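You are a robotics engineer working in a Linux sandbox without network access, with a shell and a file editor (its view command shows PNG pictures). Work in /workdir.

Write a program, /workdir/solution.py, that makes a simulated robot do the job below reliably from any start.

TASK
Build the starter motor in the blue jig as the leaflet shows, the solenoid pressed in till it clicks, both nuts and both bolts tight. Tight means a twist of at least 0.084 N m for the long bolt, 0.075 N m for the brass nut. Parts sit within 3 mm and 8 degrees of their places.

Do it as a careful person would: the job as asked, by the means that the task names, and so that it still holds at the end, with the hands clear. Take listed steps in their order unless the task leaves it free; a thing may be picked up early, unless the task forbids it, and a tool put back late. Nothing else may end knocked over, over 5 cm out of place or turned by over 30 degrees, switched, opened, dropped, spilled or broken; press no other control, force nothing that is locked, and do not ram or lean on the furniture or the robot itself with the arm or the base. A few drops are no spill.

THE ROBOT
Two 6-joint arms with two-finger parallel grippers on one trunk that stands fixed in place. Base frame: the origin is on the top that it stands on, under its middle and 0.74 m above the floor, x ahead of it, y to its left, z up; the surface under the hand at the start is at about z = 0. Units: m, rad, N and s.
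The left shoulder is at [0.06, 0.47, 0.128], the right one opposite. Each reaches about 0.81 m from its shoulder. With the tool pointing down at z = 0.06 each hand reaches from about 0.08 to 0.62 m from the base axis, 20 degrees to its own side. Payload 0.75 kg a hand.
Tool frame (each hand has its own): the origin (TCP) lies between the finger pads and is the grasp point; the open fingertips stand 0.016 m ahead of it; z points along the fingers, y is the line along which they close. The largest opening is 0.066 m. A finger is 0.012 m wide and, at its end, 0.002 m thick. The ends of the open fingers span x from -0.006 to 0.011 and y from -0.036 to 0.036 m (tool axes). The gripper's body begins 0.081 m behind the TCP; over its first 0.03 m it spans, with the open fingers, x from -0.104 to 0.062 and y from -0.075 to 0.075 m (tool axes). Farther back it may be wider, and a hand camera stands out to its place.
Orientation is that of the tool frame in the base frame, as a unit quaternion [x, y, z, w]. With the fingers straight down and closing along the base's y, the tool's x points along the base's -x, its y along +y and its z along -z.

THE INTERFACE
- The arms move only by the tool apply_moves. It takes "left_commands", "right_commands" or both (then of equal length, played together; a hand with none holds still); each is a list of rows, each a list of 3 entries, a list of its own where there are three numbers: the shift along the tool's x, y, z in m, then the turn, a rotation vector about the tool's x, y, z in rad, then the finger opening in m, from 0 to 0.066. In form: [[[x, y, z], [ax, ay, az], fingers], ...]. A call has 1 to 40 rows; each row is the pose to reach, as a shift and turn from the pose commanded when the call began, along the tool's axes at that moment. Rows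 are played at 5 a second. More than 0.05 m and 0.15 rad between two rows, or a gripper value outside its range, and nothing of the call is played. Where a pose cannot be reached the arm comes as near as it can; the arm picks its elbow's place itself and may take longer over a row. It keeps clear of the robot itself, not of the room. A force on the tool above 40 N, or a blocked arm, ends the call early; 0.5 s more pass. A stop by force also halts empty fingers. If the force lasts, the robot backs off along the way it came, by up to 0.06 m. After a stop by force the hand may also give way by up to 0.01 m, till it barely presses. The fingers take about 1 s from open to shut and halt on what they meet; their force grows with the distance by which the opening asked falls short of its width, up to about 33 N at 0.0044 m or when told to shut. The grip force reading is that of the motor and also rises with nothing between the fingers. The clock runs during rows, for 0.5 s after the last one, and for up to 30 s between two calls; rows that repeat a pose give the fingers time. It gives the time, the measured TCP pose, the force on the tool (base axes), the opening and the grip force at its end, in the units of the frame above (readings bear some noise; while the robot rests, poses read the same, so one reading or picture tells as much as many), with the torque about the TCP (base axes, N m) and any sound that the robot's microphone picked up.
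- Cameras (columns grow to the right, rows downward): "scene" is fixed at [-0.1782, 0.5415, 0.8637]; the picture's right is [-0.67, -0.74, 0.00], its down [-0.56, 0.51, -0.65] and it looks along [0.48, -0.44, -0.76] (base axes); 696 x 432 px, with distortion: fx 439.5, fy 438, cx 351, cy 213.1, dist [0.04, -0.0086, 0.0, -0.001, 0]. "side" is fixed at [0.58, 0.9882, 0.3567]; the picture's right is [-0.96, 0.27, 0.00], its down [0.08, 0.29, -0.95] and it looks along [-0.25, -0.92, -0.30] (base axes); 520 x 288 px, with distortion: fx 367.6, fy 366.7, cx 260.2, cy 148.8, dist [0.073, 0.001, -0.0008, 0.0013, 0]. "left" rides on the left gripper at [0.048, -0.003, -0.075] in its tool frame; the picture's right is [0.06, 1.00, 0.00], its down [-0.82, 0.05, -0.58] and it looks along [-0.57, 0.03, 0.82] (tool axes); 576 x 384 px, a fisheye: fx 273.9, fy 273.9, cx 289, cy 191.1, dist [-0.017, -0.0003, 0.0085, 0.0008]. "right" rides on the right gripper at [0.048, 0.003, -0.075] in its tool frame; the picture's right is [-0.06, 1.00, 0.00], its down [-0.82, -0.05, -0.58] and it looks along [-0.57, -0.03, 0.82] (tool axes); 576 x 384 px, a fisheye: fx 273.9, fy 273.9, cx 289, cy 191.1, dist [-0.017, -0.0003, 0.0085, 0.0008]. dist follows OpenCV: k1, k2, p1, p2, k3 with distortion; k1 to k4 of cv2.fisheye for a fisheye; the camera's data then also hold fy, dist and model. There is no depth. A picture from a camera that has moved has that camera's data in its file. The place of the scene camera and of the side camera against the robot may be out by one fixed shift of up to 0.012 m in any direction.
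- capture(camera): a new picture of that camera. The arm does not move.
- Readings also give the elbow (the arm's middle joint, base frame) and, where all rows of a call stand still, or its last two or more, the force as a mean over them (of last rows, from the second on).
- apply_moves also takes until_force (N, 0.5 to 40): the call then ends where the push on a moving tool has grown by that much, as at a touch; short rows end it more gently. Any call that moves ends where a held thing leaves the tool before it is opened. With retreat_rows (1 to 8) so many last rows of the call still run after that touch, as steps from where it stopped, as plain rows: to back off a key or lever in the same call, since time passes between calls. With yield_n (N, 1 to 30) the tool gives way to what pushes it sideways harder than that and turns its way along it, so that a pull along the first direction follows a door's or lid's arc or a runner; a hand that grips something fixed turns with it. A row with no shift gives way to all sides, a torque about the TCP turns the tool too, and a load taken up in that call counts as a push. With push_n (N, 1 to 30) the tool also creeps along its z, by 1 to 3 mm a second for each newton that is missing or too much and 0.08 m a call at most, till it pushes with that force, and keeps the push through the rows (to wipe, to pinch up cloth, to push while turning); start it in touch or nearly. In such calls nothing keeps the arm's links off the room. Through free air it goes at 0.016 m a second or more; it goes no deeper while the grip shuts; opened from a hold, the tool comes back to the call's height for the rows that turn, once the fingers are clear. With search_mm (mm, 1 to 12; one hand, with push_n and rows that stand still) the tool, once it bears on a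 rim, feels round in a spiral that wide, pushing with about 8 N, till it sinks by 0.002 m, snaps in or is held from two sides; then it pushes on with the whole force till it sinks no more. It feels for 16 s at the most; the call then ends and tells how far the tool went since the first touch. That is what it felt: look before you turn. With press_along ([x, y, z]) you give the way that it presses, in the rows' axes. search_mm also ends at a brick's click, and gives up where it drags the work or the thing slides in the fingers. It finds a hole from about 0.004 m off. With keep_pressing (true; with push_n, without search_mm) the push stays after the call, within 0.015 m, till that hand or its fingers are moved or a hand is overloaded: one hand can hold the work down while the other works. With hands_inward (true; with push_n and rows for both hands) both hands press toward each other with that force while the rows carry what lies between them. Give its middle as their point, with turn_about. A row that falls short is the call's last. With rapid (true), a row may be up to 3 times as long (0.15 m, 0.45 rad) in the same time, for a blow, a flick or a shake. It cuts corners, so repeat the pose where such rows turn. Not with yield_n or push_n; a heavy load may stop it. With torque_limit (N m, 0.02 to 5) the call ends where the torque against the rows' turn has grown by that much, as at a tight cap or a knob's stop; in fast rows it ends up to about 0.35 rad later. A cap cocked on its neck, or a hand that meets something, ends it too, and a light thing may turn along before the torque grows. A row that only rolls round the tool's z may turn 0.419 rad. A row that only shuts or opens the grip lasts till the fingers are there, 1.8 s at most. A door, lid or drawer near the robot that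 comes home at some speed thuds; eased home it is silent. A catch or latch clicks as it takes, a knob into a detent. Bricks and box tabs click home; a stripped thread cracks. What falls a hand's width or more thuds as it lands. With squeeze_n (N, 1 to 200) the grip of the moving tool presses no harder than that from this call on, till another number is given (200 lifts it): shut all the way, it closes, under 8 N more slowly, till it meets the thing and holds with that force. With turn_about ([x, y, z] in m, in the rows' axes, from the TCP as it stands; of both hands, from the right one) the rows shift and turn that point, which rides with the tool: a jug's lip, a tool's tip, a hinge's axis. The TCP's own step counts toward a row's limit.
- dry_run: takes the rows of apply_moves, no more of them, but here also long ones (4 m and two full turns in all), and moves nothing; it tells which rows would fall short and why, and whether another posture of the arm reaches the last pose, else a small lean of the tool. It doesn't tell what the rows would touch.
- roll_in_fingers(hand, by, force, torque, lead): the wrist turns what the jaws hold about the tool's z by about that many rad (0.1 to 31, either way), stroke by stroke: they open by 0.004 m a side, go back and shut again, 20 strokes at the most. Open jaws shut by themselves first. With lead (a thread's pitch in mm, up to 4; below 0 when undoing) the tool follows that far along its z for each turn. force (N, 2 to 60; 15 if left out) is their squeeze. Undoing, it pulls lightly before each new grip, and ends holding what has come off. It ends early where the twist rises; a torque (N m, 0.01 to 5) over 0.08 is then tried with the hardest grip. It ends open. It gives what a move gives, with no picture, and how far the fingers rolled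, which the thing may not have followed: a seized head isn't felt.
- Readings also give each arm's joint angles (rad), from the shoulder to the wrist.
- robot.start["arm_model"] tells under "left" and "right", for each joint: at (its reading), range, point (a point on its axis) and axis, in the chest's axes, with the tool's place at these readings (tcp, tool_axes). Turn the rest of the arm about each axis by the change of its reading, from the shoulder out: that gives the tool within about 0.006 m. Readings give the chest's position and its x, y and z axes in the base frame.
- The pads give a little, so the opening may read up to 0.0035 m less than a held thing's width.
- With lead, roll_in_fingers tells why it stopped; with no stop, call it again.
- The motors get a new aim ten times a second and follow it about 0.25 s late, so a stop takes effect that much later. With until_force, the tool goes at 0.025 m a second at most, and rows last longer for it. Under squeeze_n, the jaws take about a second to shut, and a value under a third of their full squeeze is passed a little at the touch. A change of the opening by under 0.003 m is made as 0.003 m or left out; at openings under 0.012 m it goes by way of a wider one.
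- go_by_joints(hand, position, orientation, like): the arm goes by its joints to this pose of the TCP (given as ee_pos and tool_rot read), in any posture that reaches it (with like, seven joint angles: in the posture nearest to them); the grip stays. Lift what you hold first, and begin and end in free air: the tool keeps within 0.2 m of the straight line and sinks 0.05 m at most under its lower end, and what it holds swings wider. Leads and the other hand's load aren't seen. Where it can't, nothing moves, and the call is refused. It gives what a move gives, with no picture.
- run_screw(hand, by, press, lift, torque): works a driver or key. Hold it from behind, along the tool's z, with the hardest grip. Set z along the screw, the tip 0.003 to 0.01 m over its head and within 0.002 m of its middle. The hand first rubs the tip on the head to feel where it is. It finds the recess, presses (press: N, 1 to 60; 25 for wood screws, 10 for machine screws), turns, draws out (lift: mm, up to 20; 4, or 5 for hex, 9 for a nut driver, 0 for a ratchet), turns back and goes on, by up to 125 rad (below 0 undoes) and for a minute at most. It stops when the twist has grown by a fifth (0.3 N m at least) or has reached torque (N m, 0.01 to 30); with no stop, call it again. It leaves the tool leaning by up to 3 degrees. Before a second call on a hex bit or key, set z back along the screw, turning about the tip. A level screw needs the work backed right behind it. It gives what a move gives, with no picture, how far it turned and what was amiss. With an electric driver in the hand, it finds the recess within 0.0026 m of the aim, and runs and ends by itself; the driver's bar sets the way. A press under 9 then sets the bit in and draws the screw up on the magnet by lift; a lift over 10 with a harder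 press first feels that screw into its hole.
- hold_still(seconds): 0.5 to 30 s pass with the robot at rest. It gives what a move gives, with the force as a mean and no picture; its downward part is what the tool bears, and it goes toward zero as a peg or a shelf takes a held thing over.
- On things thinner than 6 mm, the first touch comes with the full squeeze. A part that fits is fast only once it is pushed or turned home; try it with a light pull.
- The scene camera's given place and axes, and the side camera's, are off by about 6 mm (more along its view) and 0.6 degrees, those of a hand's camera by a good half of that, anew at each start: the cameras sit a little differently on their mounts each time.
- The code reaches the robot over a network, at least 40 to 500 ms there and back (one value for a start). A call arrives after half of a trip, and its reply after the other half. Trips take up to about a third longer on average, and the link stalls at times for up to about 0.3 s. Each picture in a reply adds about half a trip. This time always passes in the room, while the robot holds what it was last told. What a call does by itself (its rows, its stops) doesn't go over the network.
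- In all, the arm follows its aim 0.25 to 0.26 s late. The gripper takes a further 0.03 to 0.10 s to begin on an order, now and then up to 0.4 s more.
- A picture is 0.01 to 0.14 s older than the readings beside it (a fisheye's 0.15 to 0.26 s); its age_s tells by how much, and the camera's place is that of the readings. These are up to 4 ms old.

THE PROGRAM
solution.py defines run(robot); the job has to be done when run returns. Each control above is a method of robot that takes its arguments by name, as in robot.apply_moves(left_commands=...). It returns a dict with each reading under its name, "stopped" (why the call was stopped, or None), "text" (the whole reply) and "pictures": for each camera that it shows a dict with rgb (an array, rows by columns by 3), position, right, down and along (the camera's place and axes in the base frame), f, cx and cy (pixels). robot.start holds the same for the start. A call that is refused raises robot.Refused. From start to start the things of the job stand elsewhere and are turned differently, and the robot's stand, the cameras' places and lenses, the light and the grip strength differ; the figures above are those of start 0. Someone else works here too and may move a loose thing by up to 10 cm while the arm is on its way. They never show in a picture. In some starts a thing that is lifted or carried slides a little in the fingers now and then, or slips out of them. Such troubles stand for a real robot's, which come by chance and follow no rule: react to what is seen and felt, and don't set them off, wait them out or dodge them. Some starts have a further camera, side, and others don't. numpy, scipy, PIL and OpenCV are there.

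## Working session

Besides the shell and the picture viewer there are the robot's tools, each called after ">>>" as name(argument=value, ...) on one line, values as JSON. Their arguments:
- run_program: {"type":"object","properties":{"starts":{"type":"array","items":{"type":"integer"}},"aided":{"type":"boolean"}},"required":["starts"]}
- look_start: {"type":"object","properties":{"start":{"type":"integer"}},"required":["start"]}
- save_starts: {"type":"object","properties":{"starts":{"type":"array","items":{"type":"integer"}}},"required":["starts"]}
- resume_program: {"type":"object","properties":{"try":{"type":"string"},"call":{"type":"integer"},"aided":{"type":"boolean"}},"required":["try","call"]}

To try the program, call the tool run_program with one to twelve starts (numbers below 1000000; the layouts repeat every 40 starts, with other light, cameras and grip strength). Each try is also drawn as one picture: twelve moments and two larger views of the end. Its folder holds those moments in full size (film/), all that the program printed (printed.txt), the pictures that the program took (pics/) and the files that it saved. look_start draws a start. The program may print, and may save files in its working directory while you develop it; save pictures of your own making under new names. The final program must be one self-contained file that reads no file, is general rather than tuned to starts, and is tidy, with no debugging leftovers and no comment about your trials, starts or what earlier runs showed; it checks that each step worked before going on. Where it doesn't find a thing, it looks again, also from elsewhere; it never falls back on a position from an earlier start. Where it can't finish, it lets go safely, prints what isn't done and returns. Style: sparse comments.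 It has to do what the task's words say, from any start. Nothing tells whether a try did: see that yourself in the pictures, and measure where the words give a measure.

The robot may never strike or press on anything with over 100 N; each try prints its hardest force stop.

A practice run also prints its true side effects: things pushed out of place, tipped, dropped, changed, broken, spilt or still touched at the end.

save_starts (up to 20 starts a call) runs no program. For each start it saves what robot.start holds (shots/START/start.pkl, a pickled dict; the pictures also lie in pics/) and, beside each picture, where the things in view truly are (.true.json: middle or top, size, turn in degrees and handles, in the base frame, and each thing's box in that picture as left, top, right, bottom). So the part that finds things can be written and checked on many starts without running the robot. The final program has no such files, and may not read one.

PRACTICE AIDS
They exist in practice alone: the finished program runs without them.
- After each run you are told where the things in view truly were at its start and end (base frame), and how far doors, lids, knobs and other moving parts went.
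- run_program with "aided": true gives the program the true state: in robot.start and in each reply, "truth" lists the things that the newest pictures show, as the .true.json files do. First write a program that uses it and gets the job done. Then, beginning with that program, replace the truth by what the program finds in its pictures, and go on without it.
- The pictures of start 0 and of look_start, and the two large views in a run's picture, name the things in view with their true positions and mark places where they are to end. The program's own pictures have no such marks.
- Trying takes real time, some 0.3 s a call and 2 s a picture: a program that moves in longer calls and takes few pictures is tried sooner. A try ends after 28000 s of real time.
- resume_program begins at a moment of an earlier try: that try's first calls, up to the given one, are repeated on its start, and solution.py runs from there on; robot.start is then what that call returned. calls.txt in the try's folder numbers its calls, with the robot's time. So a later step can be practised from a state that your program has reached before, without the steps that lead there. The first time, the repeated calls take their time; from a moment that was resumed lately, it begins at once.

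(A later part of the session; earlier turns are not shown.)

```bash
cd /workdir; cat src/i_skills.py
```

```text
# ---------------------------------------------------------------- handling parts

class Fitter:
    def __init__(self, room):
        self.room = room

    def study(self, views, subjects=None, socket=None):
        """Fits the hands, the motor's play on the jig, the subjects' guesses and the part that is to be entered."""
        room, subjects, jig = self.room, subjects or {}, self.room.named('jig')[0]
        built = [t for t in room.things if t.seated and t not in subjects]
        motor = Guess(np.eye(4), (0.0005, 0.0005, 0.0001), (0.001, 0.001, 0.005), jig.middle)
        own = {t: Guess(t.T, (0.0004, 0.0004, 0.0002), (0.004, 0.004, 0.05)) for t in built if t is socket and t.name != 'nose'}
        chains = {t: [motor, own.get(t, t.T)] for t in built if not t.covered} | subjects
        sights = sights_of(room, views, [jig, *chains], chains)
        for view in views:
            hunt([s for s in sights if s.view is view and s.thing not in subjects], view.tool)
        guesses = [*own.values(), *(chain[-1] for chain in subjects.values())]
        for guess in [*own.values(), *(link for chain in subjects.values() for link in chain * len(chain))]:
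            hunt(sights, guess)
        fit(sights, [motor, *guesses, *(view.tool for view in views)], (2.5, 2, 1.5, 1, 0.7))
        for t in built:
            t.T = motor.T @ (own[t].T if t in own else t.T)
        log('  study', *[f'{v.arm.name[0]}{tw(v.tool.prior @ inv(v.tool.prior) @ twist(v.tool.moved()))[:3]} {agreement([s for s in sights if s.thing not in subjects], None, v):.2f}' for v in views], 'motor', (apply(motor.T, jig.middle) - jig.middle)[:2] / MM, *[tw(twist(g.moved()))[[0, 1, 5]] for g in own.values()])
        for view in views:
            if view.q is view.arm.q:
                view.arm.correct(view.tool.T)
        return sights

    def watch(self, arm, target, postures, way, anew=False):
        """Brings the other hand's camera to where it sees the target, looking along this way or against it."""
        room, watcher = self.room, self.room.other(arm)
        q, frames = viewpoints(watcher, target, [0.15, 0.18, 0.21, 0.26], [15, 30, 45, 60], 0.15)
        balls = np.concatenate([room.balls(arm, posture) for posture in postures])
        score = (3 if anew else 1.5) * np.abs(frames[:, :3, 2] @ unit(way * [1, 1, 0])) - np.abs(frames[:, 2, 2] + 0.5)
        score += np.minimum(slack(q) / 0.2, 1) - 8 * np.linalg.norm(frames[:, :3, 3] - target, axis=1)
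        score += 0.4 * (not anew) * (np.abs(q - watcher.q).max(1) < 0.25) - 0.1 * np.abs(q - watcher.q).max(1)
        for thing in room.things:
            if thing.seated and not thing.covered:
                eyes, spot = apply(inv(thing.T), frames[:, :3, 3]), apply(inv(thing.T), target)
                score -= 1.5 * thing.shape.hides(spot + 0.008 * unit(eyes - spot), eyes)
        if watcher.opening < OPEN:
            watcher.set_fingers(OPEN)
        if not room.visit(watcher, q[np.argsort(-score)], balls):
            room.make_way(arm, postures)

    def locate(self, arm, thing, doubt):
        """Fits a loose thing in the hand's camera; tells how far it is from where it was thought to be."""
        view, twirl = View(arm), 0.3 if thing.name in THREADS else 0.04 + 15 * doubt
        guess = Guess(thing.T, (doubt, doubt, 0.001), (0.02, 0.02, twirl), thing.shape.middle)
        sights = sights_of(self.room, [view], [thing], {thing: [guess]})
        hunt(sights, guess)
        fit(sights, [guess, view.tool], (3, 2, 1.5, 1, 0.7))
        log('locate', thing.name, (apply(guess.T, thing.shape.middle) - thing.middle) / MM, tw(guess.T @ inv(thing.T))[3:], 'tool', tw(inv(arm.tool) @ view.tool.T), agreement(sights))
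        if agreement(sights) < 0.33:
            thing.lost = True
            raise Trouble(f"the {thing.name} isn't where it was")
        thing.T = guess.T
        arm.correct(view.tool.T)
        return guess.moved()

    def take(self, arm, thing, grasp, width, height, spare):
        room, grasp = self.room, inv(thing.T) @ shift(z=height) @ thing.T @ grasp
        arm.forget()
        before = arm.solve(thing.T @ grasp @ shift(z=-BACK))
        room.make_way(arm, [before, arm.solve(thing.T @ grasp)])
        arm.set_fingers(width + spare)
        room.travel(arm, before)
        turned = norm(self.locate(arm, thing, 0.005)[3:]) > 0.2
        if turned and not has_room(room, arm, thing.T @ grasp, width, [(0, spare, 0)]):
            raise Trouble(f'the {thing.name} is turned otherwise than it seemed')
        arm.go(thing.T @ grasp @ shift(z=-0.028), 0.08, 0.0015)
        self.locate(arm, thing, 0.0015)
        for height in (0, 0.0015, 0.003):
            arm.go(shift(z=height) @ thing.T @ grasp, 0.04, 0.001)
            log('at grasp', tw(inv(thing.T @ grasp) @ arm.tool), arm.force)
            if norm((arm.tool - thing.T @ grasp)[:3, 3]) > 0.004 + height:
                break
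            for opening in (width + 0.003, width - 0.001):
                if 0.012 < opening < arm.opening - 0.003:
                    arm.set_fingers(opening)
            arm.set_fingers(0)
            log('gap', arm.gap / MM, width / MM, arm.squeeze, tw(inv(thing.T @ grasp) @ arm.tool))
            if arm.gap < width + 0.004:
                break
            arm.set_fingers(width + spare)
        if arm.opening or abs(arm.gap - width) > 0.004 or arm.gap < 0.0008:
            arm.set_fingers(width + spare)
            arm.go(arm.tool @ shift(z=-BACK), 0.08)
            raise Trouble(f'the fingers missed the {thing.name}')
        if thing.name in THREADS and arm.gap < THREADS[thing.name].flats + 0.0006:
            grasp = rz(-wrap(heading(grasp[:3, 1]) - np.pi / 2, np.pi / 3)) @ grasp
        above = shift(z=room.lift(thing)) @ arm.tool
        arm.hold(thing, inv(grasp), width, PARTS[thing.name].weight)
        arm.go(above, 0.06)
        self.look_held(arm)

    def fit_grip(self, arm, view, grip, place, angle):
        """Fits the held part in one view, within these spreads; gives its agreement there and the grip."""
        guess = Guess(grip, place, angle, apply(inv(grip), (PAD, 0, 0.01)))
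        sights = sights_of(self.room, [view], [arm.held], {arm.held: [view.tool if view.arm is arm else arm.tool, guess]})
        for _ in range(1 + (np.max(place) > 0.003)):
            hunt(sights, guess)
        fit(sights, [guess], (2.5, 2, 1.5, 1, 0.7))
        return agreement(sights), guess.T

    def follow_slide(self, own, *others):
        """Takes up a new grip where the views plainly show that the part has slid; gives the best fit near the grip."""
        arm, swing = own.arm, 0.015 + 0.012 * own.arm.load
        near, grip = self.fit_grip(arm, own, arm.grip, (0.0015, 0.0006, 0.0015), (0.01, swing, 0.03))
        far, slid = self.fit_grip(arm, own, arm.grip, (0.006, 0.0006, 0.006), (0.01, min(4 * swing, 0.25), 0.12))
        gain = far - near
        for view in others * (gain > 0.06):
            gain += self.fit_grip(arm, view, slid, 0.002, 0.015)[0] - self.fit_grip(arm, view, grip, 0.002, 0.015)[0]
        log('held', arm.held.name, tw(inv(arm.grip) @ grip), near, far, gain, tw(inv(arm.grip) @ slid) if far > near + 0.03 else '')
        if gain > (0.2 if arm.held.shape.rough else 0.12):
            arm.grip = grip = slid
        return grip

    def look_held(self, arm):
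        arm.grip = self.follow_slide(View(arm))

    def look_over(self, arm, seat, around=False):
        """Fits the held part against the work, from two sides or, if asked or if those don't do, from three."""
        watcher, thing = self.room.other(arm), arm.held
        views = [View(arm), View(watcher)]
        self.follow_slide(*views)
        while True:
            if around:
                self.watch(arm, arm.foot, [arm.q], np.cross((watcher.tool @ watcher.mount)[:3, 2], EZ), True)
                views.append(View(watcher))
            grip = Guess(arm.grip, 0.001, 0.03, apply(inv(arm.grip), (PAD, 0, 0.01)))
            sights = self.study(views, {thing: [views[0].tool, grip]}, seat.socket)
            log('over', thing.name, tw(inv(arm.grip) @ grip.T), *[agreement(sights, thing, v) for v in views], dev_true(self.room, thing, arm.tool @ grip.T))
            arm.grip = grip.T
            if around or np.linalg.eigvalsh(views[0].tool.spread[:3, :3])[-1] < 0.0015 ** 2:
                return
            around = True

    def lower(self, arm, path, height):
        """Lowers the held part along a path in light steps, pressing at its end; tells how far above the height it stays."""
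        floor, stride = path(height)[2, 3], 0.009
        while True:
            left = arm.foot[2] - floor
            goal = max(0, left - left / np.ceil(max(left, 0.001) / stride))
            arm.go(path(height + goal) @ inv(arm.grip), 0.04, free=False)
            log('  lower', goal / MM, (arm.part - path(height + goal))[:3, 3] / MM, arm.force, arm.gap / MM)
            caught, stride = arm.foot[2] - floor > goal + 0.0035, 0.012
            if caught or goal < 1e-4:
                break
        if height == 0 and not (caught and arm.held.name == 'bolt') and goal < 1e-4:
            arm.go(path(-0.005) @ inv(arm.grip), 0.04, free=False)
            log('  pressed', (arm.part - path(0))[:3, 3] / MM, arm.force, arm.gap / MM)
        return arm.foot[2] - floor

    def line_up(self, arm, seat, height, around=False):
        for _ in range(3):
            self.look_over(arm, seat, around or seat.name == 'bolt')
            miss, around = untwist(inv(seat.at(height)) @ arm.part), False
            log('  gate', miss[:3] / MM, miss[3:] / DEG)
            arm.hover(seat.at(height))
            if norm(miss[:2]) < 0.0025 and norm(miss[3:5]) < 0.03:
                break

    def feed(self, arm, seat, height):
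        """Lowers the part to this height; where it catches, lifts it a little and tries the likeliest other spot."""
        def path(z):
            return pose(aside[:3]) @ seat.at(z) @ turn(aside[3:])

        rng, aside = self.room.rng, np.zeros(6)
        spots = rng.normal(0, 0.0008, (300, 2))
        near = np.exp(-np.linalg.norm(spots[:, None] - spots, axis=-1) ** 2 / 0.0006 ** 2)
        chance, caught = np.ones(len(spots)), np.inf
        for attempt in range(12):
            above = self.lower(arm, path, height)
            if above < (0.0035 if height else seat.slop):
                return
            if above < caught - 0.003:
                chance[:], caught = 1, above
            log('  caught', above / MM, aside[:2] / MM)
            chance *= 1 - 0.7 * np.exp(-np.linalg.norm(spots - aside[:2], axis=1) ** 2 / 0.0007 ** 2)
            clear = height + above + 0.004
            arm.go(path(clear + 0.001) @ inv(arm.grip), 0.03, free=False)
            if attempt % 3 == 0 or seat.name == 'bolt':
                self.line_up(arm, seat, clear, around=attempt > 0)
            if attempt:
                aside = np.r_[spots[(near @ chance).argmax()], 0, rng.normal(0, 0.005, 3)]
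                arm.hover(path(clear))
        raise Trouble(f"the {arm.held.name} doesn't go in")

    def insert(self, arm, seat, height, spare):
        postures = [arm.solve(seat.at(z) @ inv(arm.grip)) for z in (height, seat.gates[0])]
        across, watched, planned = arm.frames(postures[0])[-1][:3, 1], seat.gates[0], arm.grip
        watcher, spot = self.room.other(arm), seat.at(watched - 0.004)[:3, 3]
        self.watch(arm, spot, [arm.q, *postures], across)
        post = watcher.q
        self.room.travel(arm, arm.solve(seat.at(watched + HOVER) @ inv(arm.grip)))
        if np.abs(watcher.q - post).max() > 0.1:
            self.watch(arm, spot, [arm.q, *postures], across)
        self.line_up(arm, seat, watched + HOVER / 2)
        for gate, below in zip(seat.gates, [*seat.gates[1:], height]):
            arm.hover(seat.at(gate), 0.002)
            if gate < watched - 0.05:
                self.watch(arm, seat.at(gate - 0.004)[:3, 3], postures, across)
            self.line_up(arm, seat, gate)
            slid = norm(untwist(arm.grip @ inv(planned)) * [1, 1, 1, 0.04, 0.04, 0.04]) > 0.005
            if slid and not has_room(self.room, arm, seat.at(0) @ inv(arm.grip), arm.width, [(height, spare, 0)]):
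                raise Trouble(f'the {seat.name} has slid too far in the fingers')
            self.feed(arm, seat, below)
        log('down', tw(inv(seat.at(0)) @ arm.part))
        self.let_go(arm, spare)

    def withdraw(self, arm):
        """Lifts the held part out of whatever it is in."""
        arm.held.T = arm.part
        if (rise := self.room.lift(arm.held)) > LIFT or arm.foot[2] < 0.3:
            with contextlib.suppress(Trouble):
                arm.go(shift(z=rise) @ arm.tool, 0.05)

    def set_down(self, arm, plan):
        room, thing = self.room, arm.held
        for _ in range(3):
            goal, (height, spare) = plan.goal_on_bench(arm)
            above = arm.solve(shift(z=LIFT) @ goal @ inv(arm.grip))
            room.make_way(arm, [above, arm.solve(goal @ inv(arm.grip))])
            room.travel(arm, above)
            self.look_held(arm)
            if np.isfinite(reachable(arm, goal @ inv(arm.grip), 0.01)):
                break
        arm.go(shift(z=0.012) @ goal @ inv(arm.grip), 0.05, 0.002)
        self.lower(arm, lambda z: shift(z=z) @ goal, height)
        self.let_go(arm, spare)
        thing.T = shift(*(thing.T - goal)[:2, 3]) @ goal
        self.locate(arm, thing, 0.003)
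        thing.examined = True

    def let_go(self, arm, spare):
        arm.load = 0.0
        arm.go(arm.tool, 0.03, free=False)
        arm.release()
        arm.set_fingers(arm.width + spare)
        arm.go(arm.tool @ shift(z=-BACK), 0.08)

    def inspect(self, thing, seat):
        """Fits the part in its seat, and proud of it or askew; tells whether it sits in its seat."""
        views, fits = [View(arm) for arm in self.room.arms], []
        guess = Guess(seat.at(0), (0.001, 0.001, 0.0012), (0.015, 0.015, 0.04), thing.shape.middle)
        sights = self.study(views, {thing: [guess]})
        seen, thing.T = agreement(sights, thing), guess.T
        for height, lean in [(0.003, 0.05)] + [(0.006, 0.15), (0.015, 0.15), (0.03, 0.15)] * (seen < 0.45):
            higher = Thing(thing.name, seat.at(height))
            thing.lost, sights = True, settle(self.room, views, higher, 0.003, 0.2, lean)
            fits.append((credit(sights), higher.T))
        better, T = max(fits, key=lambda entry: entry[0])
        if better > max(seen + 0.12, 0.4):
            seen, thing.T = better, T
        miss = untwist(inv(seat.at(0)) @ thing.T)
        log('inspect', thing.name, tw(twist(miss)), seen, better)
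        askew = norm(miss[3:5]) > 0.09 or PARTS[thing.name].keyed and abs(miss[5]) > 0.1
        aside = min(norm(apply(twist(miss), z * EZ)[:2]) for z in (0, thing.shape.high[2]))
        thing.lost, thing.examined = seen < 0.27, True
        thing.seated = not thing.lost and aside < 0.003 and abs(miss[2]) < 0.003 and not askew
        if thing.seated:
            thing.T = seat.at(0) @ twist(miss * [0.5, 0.5, 0.5, 0, 0, 1])
        return thing.seated

    def look_into(self, thing, seat):
        """Looks from two sides whether a part that got lost over its seat has fallen into it."""
        target = seat.at(0.01)[:3, 3] + thing.shape.middle[2] * EZ
        for arm in self.room.arms:
            view_of(self.room, arm, target, (0.2, 0.25), (45, 60), unit((0, -arm.side, -1.2)))
        last = thing.T
        if not self.inspect(thing, seat) and thing.lost:
            thing.T = last

    def poise(self, arm, spot, turns, costs):
        """Brings the shut fingertips to just above the spot, in the best of these orientations."""
        ends = apply(turns, [(PAD - PAD_HALF, 0, TIP), (PAD + PAD_HALF, 0, TIP)])
        share = 0.5 + 0.5 * np.tanh((ends[:, 0, 2:] - ends[:, 1, 2:]) / 0.001)
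        tools = turns.copy()
        tools[:, :3, 3] = spot - ends[:, 0] - share * (ends[:, 1] - ends[:, 0])
        arm.forget()
        score = rate(self.room, arm, tools, np.zeros(len(tools)), 0.02, [(0.004, 0, 0)])[0] - costs
        if not np.isfinite(score.max()):
            raise Trouble(f"the {arm.name} hand can't get to where it has to press")
        tool = tools[score.argmax()]
        self.room.make_way(arm, arm.solve(np.array([tool, tool @ shift(z=-BACK)])))
        arm.set_fingers(0.03)
        self.room.travel(arm, arm.solve(tool @ shift(z=-BACK)))
        self.study([View(arm)])
        arm.set_fingers(0)
        arm.go(shift(z=0.003) @ tool, 0.05, 0.0012)
        log('poise', score.max(), tw(inv(tool) @ arm.tool))

    def click_in(self, solenoid, nose):
        """One hand holds the nose down by its flange, so that it can't tip while the other presses."""
        left, right = self.room.arms
        slants = [(a, t, r) for a in range(-30, 31, 15) for t in (35, 45, 55) for r in (90, 270)]
        turns = np.array([pose(axes=nose.T[:3, :3]) @ rz(a * DEG) @ ry(-t * DEG) @ rz(r * DEG) @ DOWN for a, t, r in slants])
        self.poise(left, apply(nose.T, (-0.0425, 0, 0.0192)), turns, 0)
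        try:
            left.press(12, 10)
            slants = [(a, t, r) for t in (0, 10, 20, 30) for a in range(0, 360 if t else 1, 30) for r in range(0, 360, 90)]
            turns = np.array([pose(axes=nose.T[:3, :3]) @ turn(t * DEG * np.r_[polar(1, a), 0]) @ rz(r * DEG) @ DOWN for a, t, r in slants])
            self.poise(right, apply(solenoid.T, (-0.003, 0, 0.0758)), turns, np.array(slants)[:, 1] / 50)
            clicked = any(right.press(force) for force in (10, 18, 24, 30))
            right.back_off(shift(z=0.015) @ right.tool @ shift(z=-0.04))
        finally:
            left.back_off(shift(z=0.015) @ left.tool @ shift(z=-0.04))
        return clicked
```

```bash
cd /workdir; cat src/l_job.py
```

```text
# ---------------------------------------------------------------- the job

def seats():
    """The leaflet's steps."""
    return [
        Seat('nose', 'jig', (0, 0, 42.9), [19]),
        Seat('pinion', 'nose', (0, 0, -22.8), [97], drop=24),
        Seat('ring', 'nose', (0, 0, 55.6), [17], hides=['pinion']),
        Seat('carrier', 'nose', (0, 0, -1.1), [88, 66], drop=24),
        *[Seat('planet', 'carrier', (*pin, 64.7), [21], drop=9) for pin in PLANET_PINS],
        Seat('bearing', 'nose', (0, 0, 77.6), [9], slop=1.5, hides=['carrier', 'planet']),
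        Seat('armature', 'nose', (0, 0, 63.6), [31]),
        Seat('barrel', 'nose', (0, 0, 67.6), [122, 26], hides=['ring', 'bearing']),
        Seat('plunger', 'nose', (*SIDE_BORE, 41.2), [31], drop=12),
        Seat('solenoid', 'nose', (*SIDE_BORE, 62), [31, 11], hides=['plunger']),
        Seat('brushes', 'nose', (0, 0, 157.6), [36, 20]),
        Seat('nut', 'solenoid', (*STUDS[0], 89.8), [14], drop=9),
        Seat('nut', 'solenoid', (*STUDS[1], 87), [16.8], drop=9),
        Seat('cover', 'nose', (0, 0, 157.4), [33, 15], hides=['armature']),
        *[Seat('bolt', 'nose', (*ear, 63.9), [123, 7], slop=2.8, through='cover') for ear in EARS]]


class Job:
    def __init__(self, robot):
        self.room, self.todo, self.clicked = Room(robot), [], None
        self.fitter = Fitter(self.room)
        *parts, one, other = seats()
        for seat in parts:
            after = {'solenoid': ['click'], 'nut': ['tighten']}.get(seat.name, [])
            self.todo += [(action, seat) for action in ['place', *after]]
        self.todo += [('place', one), ('place', other), ('snug', other), ('tighten', one), ('tighten', other)]

    def work(self):
        if not self.room.things:
            survey(self.room, ['rack', 'pad', 'stand', *(seat.name for seat in seats())])
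        while self.todo:
            action, seat = self.todo[0]
            checkpoint(self, action + ' ' + seat.name)
            getattr(self, action)(seat)
            self.todo.pop(0)
            self.mend()

    def mend(self):
        """Presses the solenoid in again if it was heard to pop out."""
        if any(arm.popped for arm in self.room.arms):
            for arm in self.room.arms:
                arm.popped = False
            if self.clicked:
                with contextlib.suppress(Trouble):
                    self.click(self.clicked)

    def loose(self, seat):
        """The part to take next; it is looked for if it has got lost, and elsewhere if it can't be taken where it seems to be."""
        things = [t for t in self.room.named(seat.name) if not t.seated]
        thing = min(things, key=lambda t: (not t.lost, norm(t.middle - seat.on.middle)))
        thing.tries += 1
        shunned = [thing.middle] * (thing.tries == 5)
        thing.lost |= bool(shunned)
        if thing.lost and norm((thing.middle - seat.at(0)[:3, 3])[:2]) < 0.04:
            self.fitter.look_into(thing, seat)
        for way, spots in zip(WAYS_OF_LOOKING, (shunned, [])):
            if thing.lost:
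                search(self.room, thing, way, spots)
        return thing

    def carry(self, thing, seat, failed):
        """Takes a part to its seat or, where it has to be taken anew for that, to a free spot on the bench."""
        fitter = self.fitter
        examine(self.room, thing)
        plan = Plan(self.room, thing, seat)
        arm, k, way, direct = plan.pick(failed)
        failed.append((arm, k))
        fitter.take(arm, thing, plan.part.tools[k], plan.part.widths[k], *way)
        for _ in range(3 * direct):
            arm.forget()
            if way := plan.way_in(arm):
                try:
                    fitter.insert(arm, seat, *way)
                    fitter.inspect(thing, seat)
                    return
                except Trouble as trouble:
                    log('TROUBLE in insert', trouble)
                    if not arm.held:
                        raise
                    fitter.withdraw(arm)
        fitter.set_down(arm, Plan(self.room, thing, seat) if direct else plan)
        failed.clear()

    def empty_hands(self, seat):
        for arm in self.room.arms:
            if arm.held:
                self.fitter.withdraw(arm)
                self.fitter.set_down(arm, Plan(self.room, arm.held, seat))

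    def place(self, seat):
        seat.find_in(self.room)
        failed, reason = [], "it didn't stay there"
        for _ in range(12):
            try:
                self.empty_hands(seat)
                thing = self.loose(seat)
                if thing.lost:
                    reason = "it wasn't found"
                    break
                if not thing.seated:
                    self.carry(thing, seat, failed)
                if thing.seated:
                    seat.thing, seat.screwing = thing, None
                    for other in self.room.things:
                        other.covered |= other.name in seat.hides
                    return
            except Trouble as trouble:
                reason = trouble
                log('TROUBLE', trouble)
                dev_trouble(self)
        raise Trouble(f"the {seat.name} couldn't be put in its place: {reason}")

    def click(self, seat):
        for _ in range(3):
            with contextlib.suppress(Trouble):
                if self.fitter.click_in(seat.thing, seat.on):
                    seat.thing.T = shift(z=seat.at(-0.0012)[2, 3] - seat.thing.T[2, 3]) @ seat.thing.T
                    self.clicked = seat
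                    return
        raise Trouble("the solenoid didn't click")

    def snug(self, seat):
        """Leaves a bolt just short of home, so that the cover stays level while the other one is tightened."""
        self.tighten(seat, 0.0018)

    def tighten(self, seat, short=0.0):
        """Runs a screw home; one that is gone, or whose thread hasn't caught, is put on anew."""
        reason = "it didn't come tight"
        for _ in range(16):
            screwing = seat.screwing = seat.screwing or Screwing(self.fitter, seat)
            try:
                if screwing.run(short):
                    return
            except Trouble as trouble:
                reason = trouble
                log('TROUBLE', trouble)
                dev_trouble(self)
            if screwing.misses > 4 or screwing.left <= -ENGAGED:
                if screwing.misses <= 4 and screwing.higher < 0.003:
                    break
                seat.thing.seated, seat.thing.lost, seat.thing.T = False, True, seat.at(0)
                self.place(seat)
        raise Trouble(f"a {seat.name} didn't run home: {reason}")

    def clear_away(self):
        """Sets down what is still held and takes both hands away."""
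        for _ in range(2):
            with contextlib.suppress(Trouble):
                if self.todo:
                    self.empty_hands(self.todo[0][1])
        for arm in self.room.arms:
            with contextlib.suppress(Trouble):
                if arm.held:
                    self.fitter.lower(arm, lambda z, T=arm.part: shift(z=z - T[2, 3]) @ T, 0)
                    self.fitter.let_go(arm, 0.01)
                self.room.rise(arm)
            with contextlib.suppress(Trouble):
                self.room.park(arm)


def run(robot):
    job = Job(robot)
    try:
        job.work()
        print('The starter motor is built.')
    except Trouble as trouble:
        print(f'Stopped: {trouble}. Not done:', ', '.join(f'{action} {seat.name}' for action, seat in job.todo))
    finally:
        job.clear_away()
```

```bash
cd /workdir; cat src/e_arm.py; cat dev/lg.sh dev/ov.py dev/x8.py dev/go.sh
```

```text
# ---------------------------------------------------------------- arms

ELBOW, FOREARM, HAND = np.array([0.0596, 0, 0.3]), 0.3, 0.1997
JOINT_AXES = (2, 1, 1, 2, 1, 2)
JOINT_LOW = np.array([-2.9, -1.5, 0.45, -2.3, 0.25, -2.98])
JOINT_HIGH = np.array([2.9, 1.18, 2.9, 2.3, 2.14, 2.98])
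STIFFNESS = np.array([43, 200, 210, 10, 37, 10.0])
PLAY = np.array([1.8, 9, 5.8, 2, 3.6, 1.5]) * MM
DOWN = np.diag([-1.0, 1, -1, 1])
OPEN = 0.066


class Trouble(Exception):
    """A step didn't go as planned."""


def spin(axis, angles):
    T = np.tile(np.eye(4), np.shape(angles) + (1, 1))
    a, b = (axis + 1) % 3, (axis + 2) % 3
    T[..., a, a] = T[..., b, b] = np.cos(angles)
    T[..., b, a] = np.sin(angles)
    T[..., a, b] = -T[..., b, a]
    return T


def links(base, q):
    """The frame after each joint; the last is the tool's."""
    frames, T = [], base
    for j, axis in enumerate(JOINT_AXES):
        T = T @ pose({2: ELBOW, 3: FOREARM * EZ, 5: HAND * EZ}.get(j, 0)) @ spin(axis, q[..., j])
        frames.append(T)
    return frames


def joints_for(T):
    """Joint angles for tool poses in the shoulder's frame; a pose out of reach gives a straight elbow."""
    x, y, z = np.moveaxis(T[..., :3, 3] - HAND * T[..., :3, 2], -1, 0)
    upper, bend, span = norm(ELBOW), np.arctan2(ELBOW[0], ELBOW[2]), np.sqrt(x * x + y * y + z * z)
    a = np.arccos(np.clip((upper ** 2 + span ** 2 - FOREARM ** 2) / (2 * upper * span), -1, 1))
    b = np.arccos(np.clip((span ** 2 - upper ** 2 - FOREARM ** 2) / (2 * upper * FOREARM), -1, 1))
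    waist, shoulder, elbow = np.arctan2(y, x), np.arctan2(np.hypot(x, y), z) - a - bend, b + bend
    M = spin(1, -shoulder - elbow) @ spin(2, -waist) @ T
    return np.stack([waist, shoulder, elbow, np.arctan2(M[..., 1, 2], M[..., 0, 2]),
                     np.arccos(np.clip(M[..., 2, 2], -1, 1)), np.arctan2(M[..., 2, 1], -M[..., 2, 0])], -1)


def slack(q):
    """How far joint angles are from their nearest limit."""
    return np.minimum(q - JOINT_LOW, JOINT_HIGH - q).min(-1)


def jacobian(frames):
    """Twist of the tool, in its own frame, per turn of each joint."""
    back = inv(frames[-1])
    return np.array([adjoint(back @ T)[:, 3 + axis] for T, axis in zip(frames, JOINT_AXES)]).T


def steps_between(poses):
    moves = np.linalg.norm(np.diff(poses[:, :3, 3], axis=0), axis=1)
    cosines = (np.einsum('nij,nij->n', poses[1:, :3, :3], poses[:-1, :3, :3]) - 1) / 2
    return moves, np.arccos(np.clip(cosines, -1, 1))


class Arm:
    """One arm. Poses are true ones: the readings, corrected by what the cameras have shown."""

    def __init__(self, robot, name):
        self.robot, self.name, self.side = robot, name, 1 if name == 'left' else -1
        self.shoulder = pose(np.add(robot.start['chest position'], (0.06, 0.47 * self.side, 0)))
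        self.base = self.fitted = self.shoulder
        self.zero, self.tip = np.zeros(6), np.eye(4)
        self.read(robot.start)
        self.aim, self.aimed, self.opening = self.reading, self.q, OPEN
        self.mount = inv(self.reading) @ Picture(robot.start['pictures'][name]).given
        self.sag, self.play, self.doubt = np.array([0, -9, -7, 0, -3, 0]) * MM, PLAY.copy(), 3.0
        self.adrift, self.sighted, self.pressing, self.popped = True, None, False, False
        self.held, self.grip, self.width, self.held_gap, self.load = None, None, 0.0, 0.0, 0.0

    def read(self, reply):
        def get(key):
            return np.array(reply[f'{self.name}_{key}'], float)

        self.reading = pose(get('ee_pos'), Rotation.from_quat(get('tool_rot')).as_matrix())
        q = get('joint angles')[[0, 1, 3, 4, 5, 6]] * np.where(np.array(JOINT_AXES) == 2, -self.side, 1)
        frames = links(self.shoulder, q)
        self.q = q + np.linalg.pinv(jacobian(frames)[:3], 0.05) @ (inv(frames[-1]) @ self.reading)[:3, 3]
        self.gap, self.force, self.torque = float(get('finger_gap')), get('wrist_force'), get('torque')
        self.squeeze = float(get('grip_force'))

    def frames(self, q):
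        frames = links(self.base, q + self.zero)
        return frames[:-1] + [frames[-1] @ self.tip]

    @property
    def tool(self):
        return self.frames(self.q)[-1]

    def solve(self, T):
        return joints_for(inv(self.base) @ T @ inv(self.tip)) - self.zero

    def correct(self, tool):
        """Takes this as the tool's true pose, for moves nearby."""
        self.base, self.sighted = twist(untwist(tool @ inv(self.tool) @ self.base)), self.q

    def forget(self):
        self.base, self.sighted = self.fitted, None

    def hold(self, thing, grip, width, weight):
        self.held, self.grip, self.width, self.held_gap = thing, grip, width, self.gap
        self.load, self.doubt, thing.tries = weight, self.doubt + 1, 0

    def release(self):
        thing = self.held
        thing.T = self.part
        self.held, self.load = None, 0.0
        return thing

    @property
    def part(self):
        """The pose of the held part."""
        return self.tool @ self.grip

    @property
    def foot(self):
        return self.part[:3, 3]

    def line(self, T, step=0.012):
        """Joint angles along the straight line from the tool to T."""
        start = self.tool
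        move = untwist(inv(start) @ T)
        n = int(max(norm(move[:3]) / step, norm(move[3:]) / (step * 8))) + 1
        path = self.solve(np.array([start @ twist(move * (i + 1) / n) for i in range(n)]))
        if slack(path).min() < -0.06 or np.abs(np.diff(np.r_[[self.q], path], axis=0)).max() > 0.6:
            raise Trouble(f"the {self.name} arm can't reach along that line")
        return path

    def give(self, q, force):
        """How far the joints' aims must lead for the tool to exert this force."""
        frames = self.frames(q)
        return jacobian(frames)[:3].T @ (force @ frames[-1][:3, :3]) / STIFFNESS

    def _paced(self, path, speed):
        """One set of joint angles per row, at this speed, slowing toward the end."""
        path = np.r_[[self.q], path]
        fine = np.concatenate([np.linspace(a, b, int(np.abs(b - a).max() / 0.02) + 1, endpoint=False)
                               for a, b in zip(path, path[1:])] + [path[-1:]])
        moves, turns = steps_between(links(self.shoulder, fine)[-1])
        rows = np.r_[0, np.cumsum(np.max([moves / (0.2 * speed), turns / min(0.135, 3 * speed),
                                          np.abs(np.diff(fine, axis=0)).max(1) / min(0.2, 0.04 + 0.75 * speed)], 0) + 1e-9)]
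        marks = np.linspace(0, rows[-1], int(rows[-1]) + 2)
        if rows[-1] > 0.5:
            marks = np.r_[marks[:-1], marks[-1] - marks[1] * np.array([0.45, 0.12, 0])]
        return np.array([np.interp(marks, rows, column) for column in fine.T]).T

    def follow(self, path, speed=0.2, free=True):
        """Plays a joint path, leading each joint by its friction; in free air, learns from how it ends."""
        points = self._paced(np.array(path), speed)
        ways, way = [], np.zeros(6)
        for i, step in enumerate(np.diff(points, axis=0)):
            ahead = points[min(i + 6, len(points) - 1)] - points[i]
            way = np.where((np.abs(ahead) > 0.0004) & (ahead * step > 0), np.sign(step), way)
            ways.append(way)
        borne = np.linspace(self.give(points[0], self.load * EZ), self.give(points[-1], self.load * EZ), len(ways))
        idle = np.clip((self.aimed - self.q - self.sag - borne[0]) / self.play, -0.6, 0.6)
        ways = np.array(ways)
        aims = points[1:] + self.sag + borne + self.play * np.where(ways == 0, idle, ways)
        whole = self._send(aims)
        self.doubt += 0.03 + min(1.0, 2 * np.abs(points[-1] - points[0]).max() ** 2)
        if whole and free:
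            way = way * (np.abs(points[-1] - points[max(0, len(points) - 7)]) > 0.0004)
            surprise = np.clip(self.aimed - self.q - self.sag - borne[-1] - self.play * way, -0.03, 0.03) * (way != 0)
            gain = self.doubt / (self.doubt + 1)
            self.sag, self.doubt = self.sag + gain * surprise, gain
            far = np.abs(points[-1] - points[0]) > 0.008
            self.play = np.clip(self.play + 0.06 * (1 - gain) * surprise * way * far, 0.6 * PLAY, 1.5 * PLAY)
        return whole

    def _send(self, aims, **limits):
        aims = np.r_[[self.aimed], aims]
        moves, turns = steps_between(links(self.shoulder, aims)[-1])
        parts = np.maximum(moves / 0.046, turns / 0.14).astype(int) + 1
        aims = np.concatenate([np.linspace(a, b, n + 1)[1:] for a, b, n in zip(aims, aims[1:], parts)])
        for batch in np.array_split(aims, -(-len(aims) // 40)):
            poses = links(self.shoulder, batch)[-1]
            rows = [[xi[:3].tolist(), xi[3:].tolist(), self.opening] for xi in map(untwist, inv(self.aim) @ poses)]
            reply = self.call('apply_moves', **{f'{self.name}_commands': rows}, **limits)
            self.aim, self.aimed = poses[-1], batch[-1]
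            if reply['stopped'] or 'short' in reply['text']:
                self.lose_aim()
                return False
        return True

    def call(self, control, **arguments):
        try:
            reply = getattr(self.robot, control)(**arguments)
        except self.robot.Refused as refusal:
            raise Trouble(f'a move was refused: {refusal}') from None
        self.read(reply)
        self.pressing = arguments.get('keep_pressing', False)
        self.popped |= 'pop' in reply['text']
        if self.held and (self.gap < max(self.held_gap - 0.004, 0.0008) or 'left the tool' in reply['text']):
            thing = self.release()
            thing.lost = True
            self.lose_aim()
            raise Trouble(f'the {thing.name} slipped out of the fingers')
        return reply

    def lose_aim(self, aimed=None):
        """After a stop the motors keep their lead, but their aims are known only roughly."""
        self.aimed = self.q + self.sag + self.give(self.q, self.load * EZ) if aimed is None else aimed
        self.aim, self.adrift, self.doubt = links(self.shoulder, self.aimed)[-1], True, self.doubt + 1

    def find_aim(self):
        """In free air, makes the robot's commanded pose a known one again."""
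        if self.adrift:
            self.aimed = np.clip(self.aimed, JOINT_LOW, JOINT_HIGH)
            aim = links(self.shoulder, self.aimed)[-1]
            self.call('go_by_joints', hand=self.name, position=aim[:3, 3].tolist(),
                      orientation=Rotation.from_matrix(aim[:3, :3]).as_quat().tolist(),
                      like=np.insert(self.aimed * np.where(np.array(JOINT_AXES) == 2, -self.side, 1), 2, 0).tolist())
            self.aim, self.adrift = aim, False

    def go(self, T, speed=0.1, within=None, free=True):
        """Moves the tool straight to T, with up to three corrections to come within that distance."""
        whole = self.follow(self.line(T), speed, free)
        for _ in range(3 if within and whole else 0):
            miss = untwist(inv(self.tool) @ T)
            if norm(miss[:3]) + 0.03 * norm(miss[3:]) > within:
                whole = self.follow(self.line(T), 0.03)
        return whole

    def hover(self, T, within=0.0007):
        """Brings the held part to a pose nearby."""
        for _ in range(4):
            if norm(untwist(inv(T) @ self.part) * [1, 1, 0.5, 0.04, 0.04, 0.02]) > within:
                self.go(T @ inv(self.grip), 0.03)

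    def press(self, force, rows=12):
        """Bears straight down with this force until the hand is next moved; tells whether something clicked."""
        still = {f'{self.name}_commands': [[[0, 0, 0], [0, 0, 0], self.opening]] * rows}
        reply = self.call('apply_moves', **still, push_n=force, press_along=(-self.aim[2, :3]).tolist(), keep_pressing=True)
        return 'snap' in reply['text'] or 'click' in reply['text']

    def roll(self, to, step, limit):
        """Turns the last joint alone to this angle; tells whether it got there before the torque grew by the limit."""
        angles = np.linspace(0, to - self.aimed[5], int(abs(to - self.aimed[5]) / step) + 2)[1:41].tolist()
        rows = [[[0, 0, 0], [0, 0, angle], self.opening] for angle in angles]
        stopped = self.call('apply_moves', **{f'{self.name}_commands': rows}, torque_limit=limit)['stopped']
        self.aim, self.aimed = self.aim @ rz(angles[-1]), self.aimed + angles[-1] * np.eye(6)[5]
        if stopped:
            self.lose_aim(np.r_[self.aimed[:5], self.q[5]])
            if 'torque' not in stopped:
                raise Trouble(f'the {self.name} wrist was stopped')
        return not stopped

    def relax(self, opening, **limits):
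        """Moves the fingers while the joints' aims go to where friction holds the arm best."""
        self.opening = min(opening, OPEN)
        self._send((self.q + self.sag)[None], **limits)

    def back_off(self, T):
        """Leaves for T after a call that has shifted the commanded pose by itself."""
        self.go(T, 0.06, free=False)
        self.lose_aim()

    def set_fingers(self, opening, **limits):
        self.opening = min(opening, OPEN)
        self._send(self.aimed[None], **limits)

    def picture(self):
        return Picture(self.robot.capture(camera=self.name)['pictures'][self.name])
#!/bin/bash
# lg.sh RUN_START from to [grep]
awk -v a=$2 -v b=$3 '{c=substr($1,2)+0; if($1~/^\[/) on=(c>=a&&c<=b); if(on) print}' /workdir/runs/$1/log.txt | grep -v 'None stops so far: [0-9]*, the hardest at [0-9]* N$' | grep -E "${4:-.}" | sed -E 's/\[ +/[/g; s/ +/ /g; s/np.float64//g' | cut -c1-${W:-190}
import sys,glob,cv2,numpy as np
# usage: ov.py run cols scale crop(x0,y0,x1,y1 or -) prefixes...
run,cols,sc,crop=sys.argv[1],int(sys.argv[2]),float(sys.argv[3]),sys.argv[4]
d=sorted(glob.glob(f'/workdir/runs/{run}*'))[0]; fs=sorted(glob.glob(d+'/ov/*.jpg'),key=lambda f:int(f.split('_')[-1].split('.')[0])); ims=[]
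for p in sys.argv[5:]:
    c=[f for f in fs if int(f.split('/')[-1][:4])==int(p)]
    if not c: print('none',p); continue
    im=cv2.imread(c[-1])
    for k in range(0,im.shape[1],1152):
        x=im[:,k:k+1152]
        if crop!='-': a=list(map(int,crop.split(','))); x=x[a[1]:a[3],a[0]:a[2]]
        x=cv2.resize(x,None,fx=sc,fy=sc,interpolation=cv2.INTER_AREA if sc<1 else cv2.INTER_CUBIC); cv2.putText(x,p,(3,14),0,0.5,(0,255,255),1); ims.append(x)
h=max(i.shape[0] for i in ims); w=max(i.shape[1] for i in ims); out=np.zeros((-(-len(ims)//cols)*h,cols*w,3),np.uint8)
for k,i in enumerate(ims): out[k//cols*h:k//cols*h+i.shape[0],k%cols*w:k%cols*w+i.shape[1]]=i
cv2.imwrite('/workdir/tmp/o.png',out)

RESUME=None; PRE=''; STOP=0; MAXTROUBLE=99; MAXTIME=3600; SKIP=True
import resource
class Halt(Exception): pass
def dev_trouble(job):
    Dev.troubles=getattr(Dev,'troubles',0)+1
    if Dev.troubles>MAXTROUBLE or Dev.simt>MAXTIME: raise Halt()
def quiet(f):
    def g(*a,**k):
        was,Dev.pics=Dev.pics,False
        try: return f(*a,**k)
        finally: Dev.pics=was
    return g
survey,recognise,find_turn=quiet(survey),quiet(recognise),quiet(find_turn)
def work(job):
    if not job.room.things: survey(job.room,['rack','pad','stand',*(seat.name for seat in seats())])
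    skipped=[]
    while len(job.todo)>STOP:
        action,seat=job.todo[0]; checkpoint(job,f'{action} {seat.name} rss {resource.getrusage(0).ru_maxrss//1000}')
        try: getattr(job,action)(seat)
        except Halt: raise
        except Exception as t:
            print('FAILED',action,seat.name,'at',Dev.calls,t); log('FAILED',action,seat.name,t)
            if not isinstance(t,Trouble): traceback.print_exc(file=sys.stdout)
            if not SKIP or seat.name in ('nose','carrier','solenoid','cover') and action=='place' or Dev.simt>MAXTIME: raise Trouble('dev')
            job.empty_hands(seat); skipped.append(seat)
            job.todo=[job.todo[0]]+[x for x in job.todo[1:] if x[1] is not seat or action!='place']
        job.todo.pop(0); job.mend()
        log('TRUTH',[(t['name'],t['centre'],t['yaw'],t['tilt']) for t in Dev.truth if NAMES[t['name']] in (seat.name,seat.socket.name)])
    checkpoint(job,'end')
def run(robot):
    robot=Proxy(robot)
    try:
        job=restore(RESUME,robot) if RESUME else Job(robot)
        room=job.room; exec(PRE)
        try: work(job); print('built',round(Dev.simt))
        except (Trouble,Halt) as t: print('stopped',t,round(Dev.simt),len(job.todo))
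        if not STOP: job.clear_away()
    except Exception: traceback.print_exc(file=sys.stdout)
#!/bin/bash
# go.sh RUN CALL extra-python files...
echo -e "\nRESUME=$( [ "$1" = - ] && echo None || echo "'$(ls -d /workdir/runs/$1* | head -1)/state_$2.pkl'")\n$3" > /workdir/dev/opt.py
shift 3; python3 /workdir/dev/build.py hook.py "$@" opt.py; python3 -c "import ast;ast.parse(open('/workdir/solution.py').read())"
```

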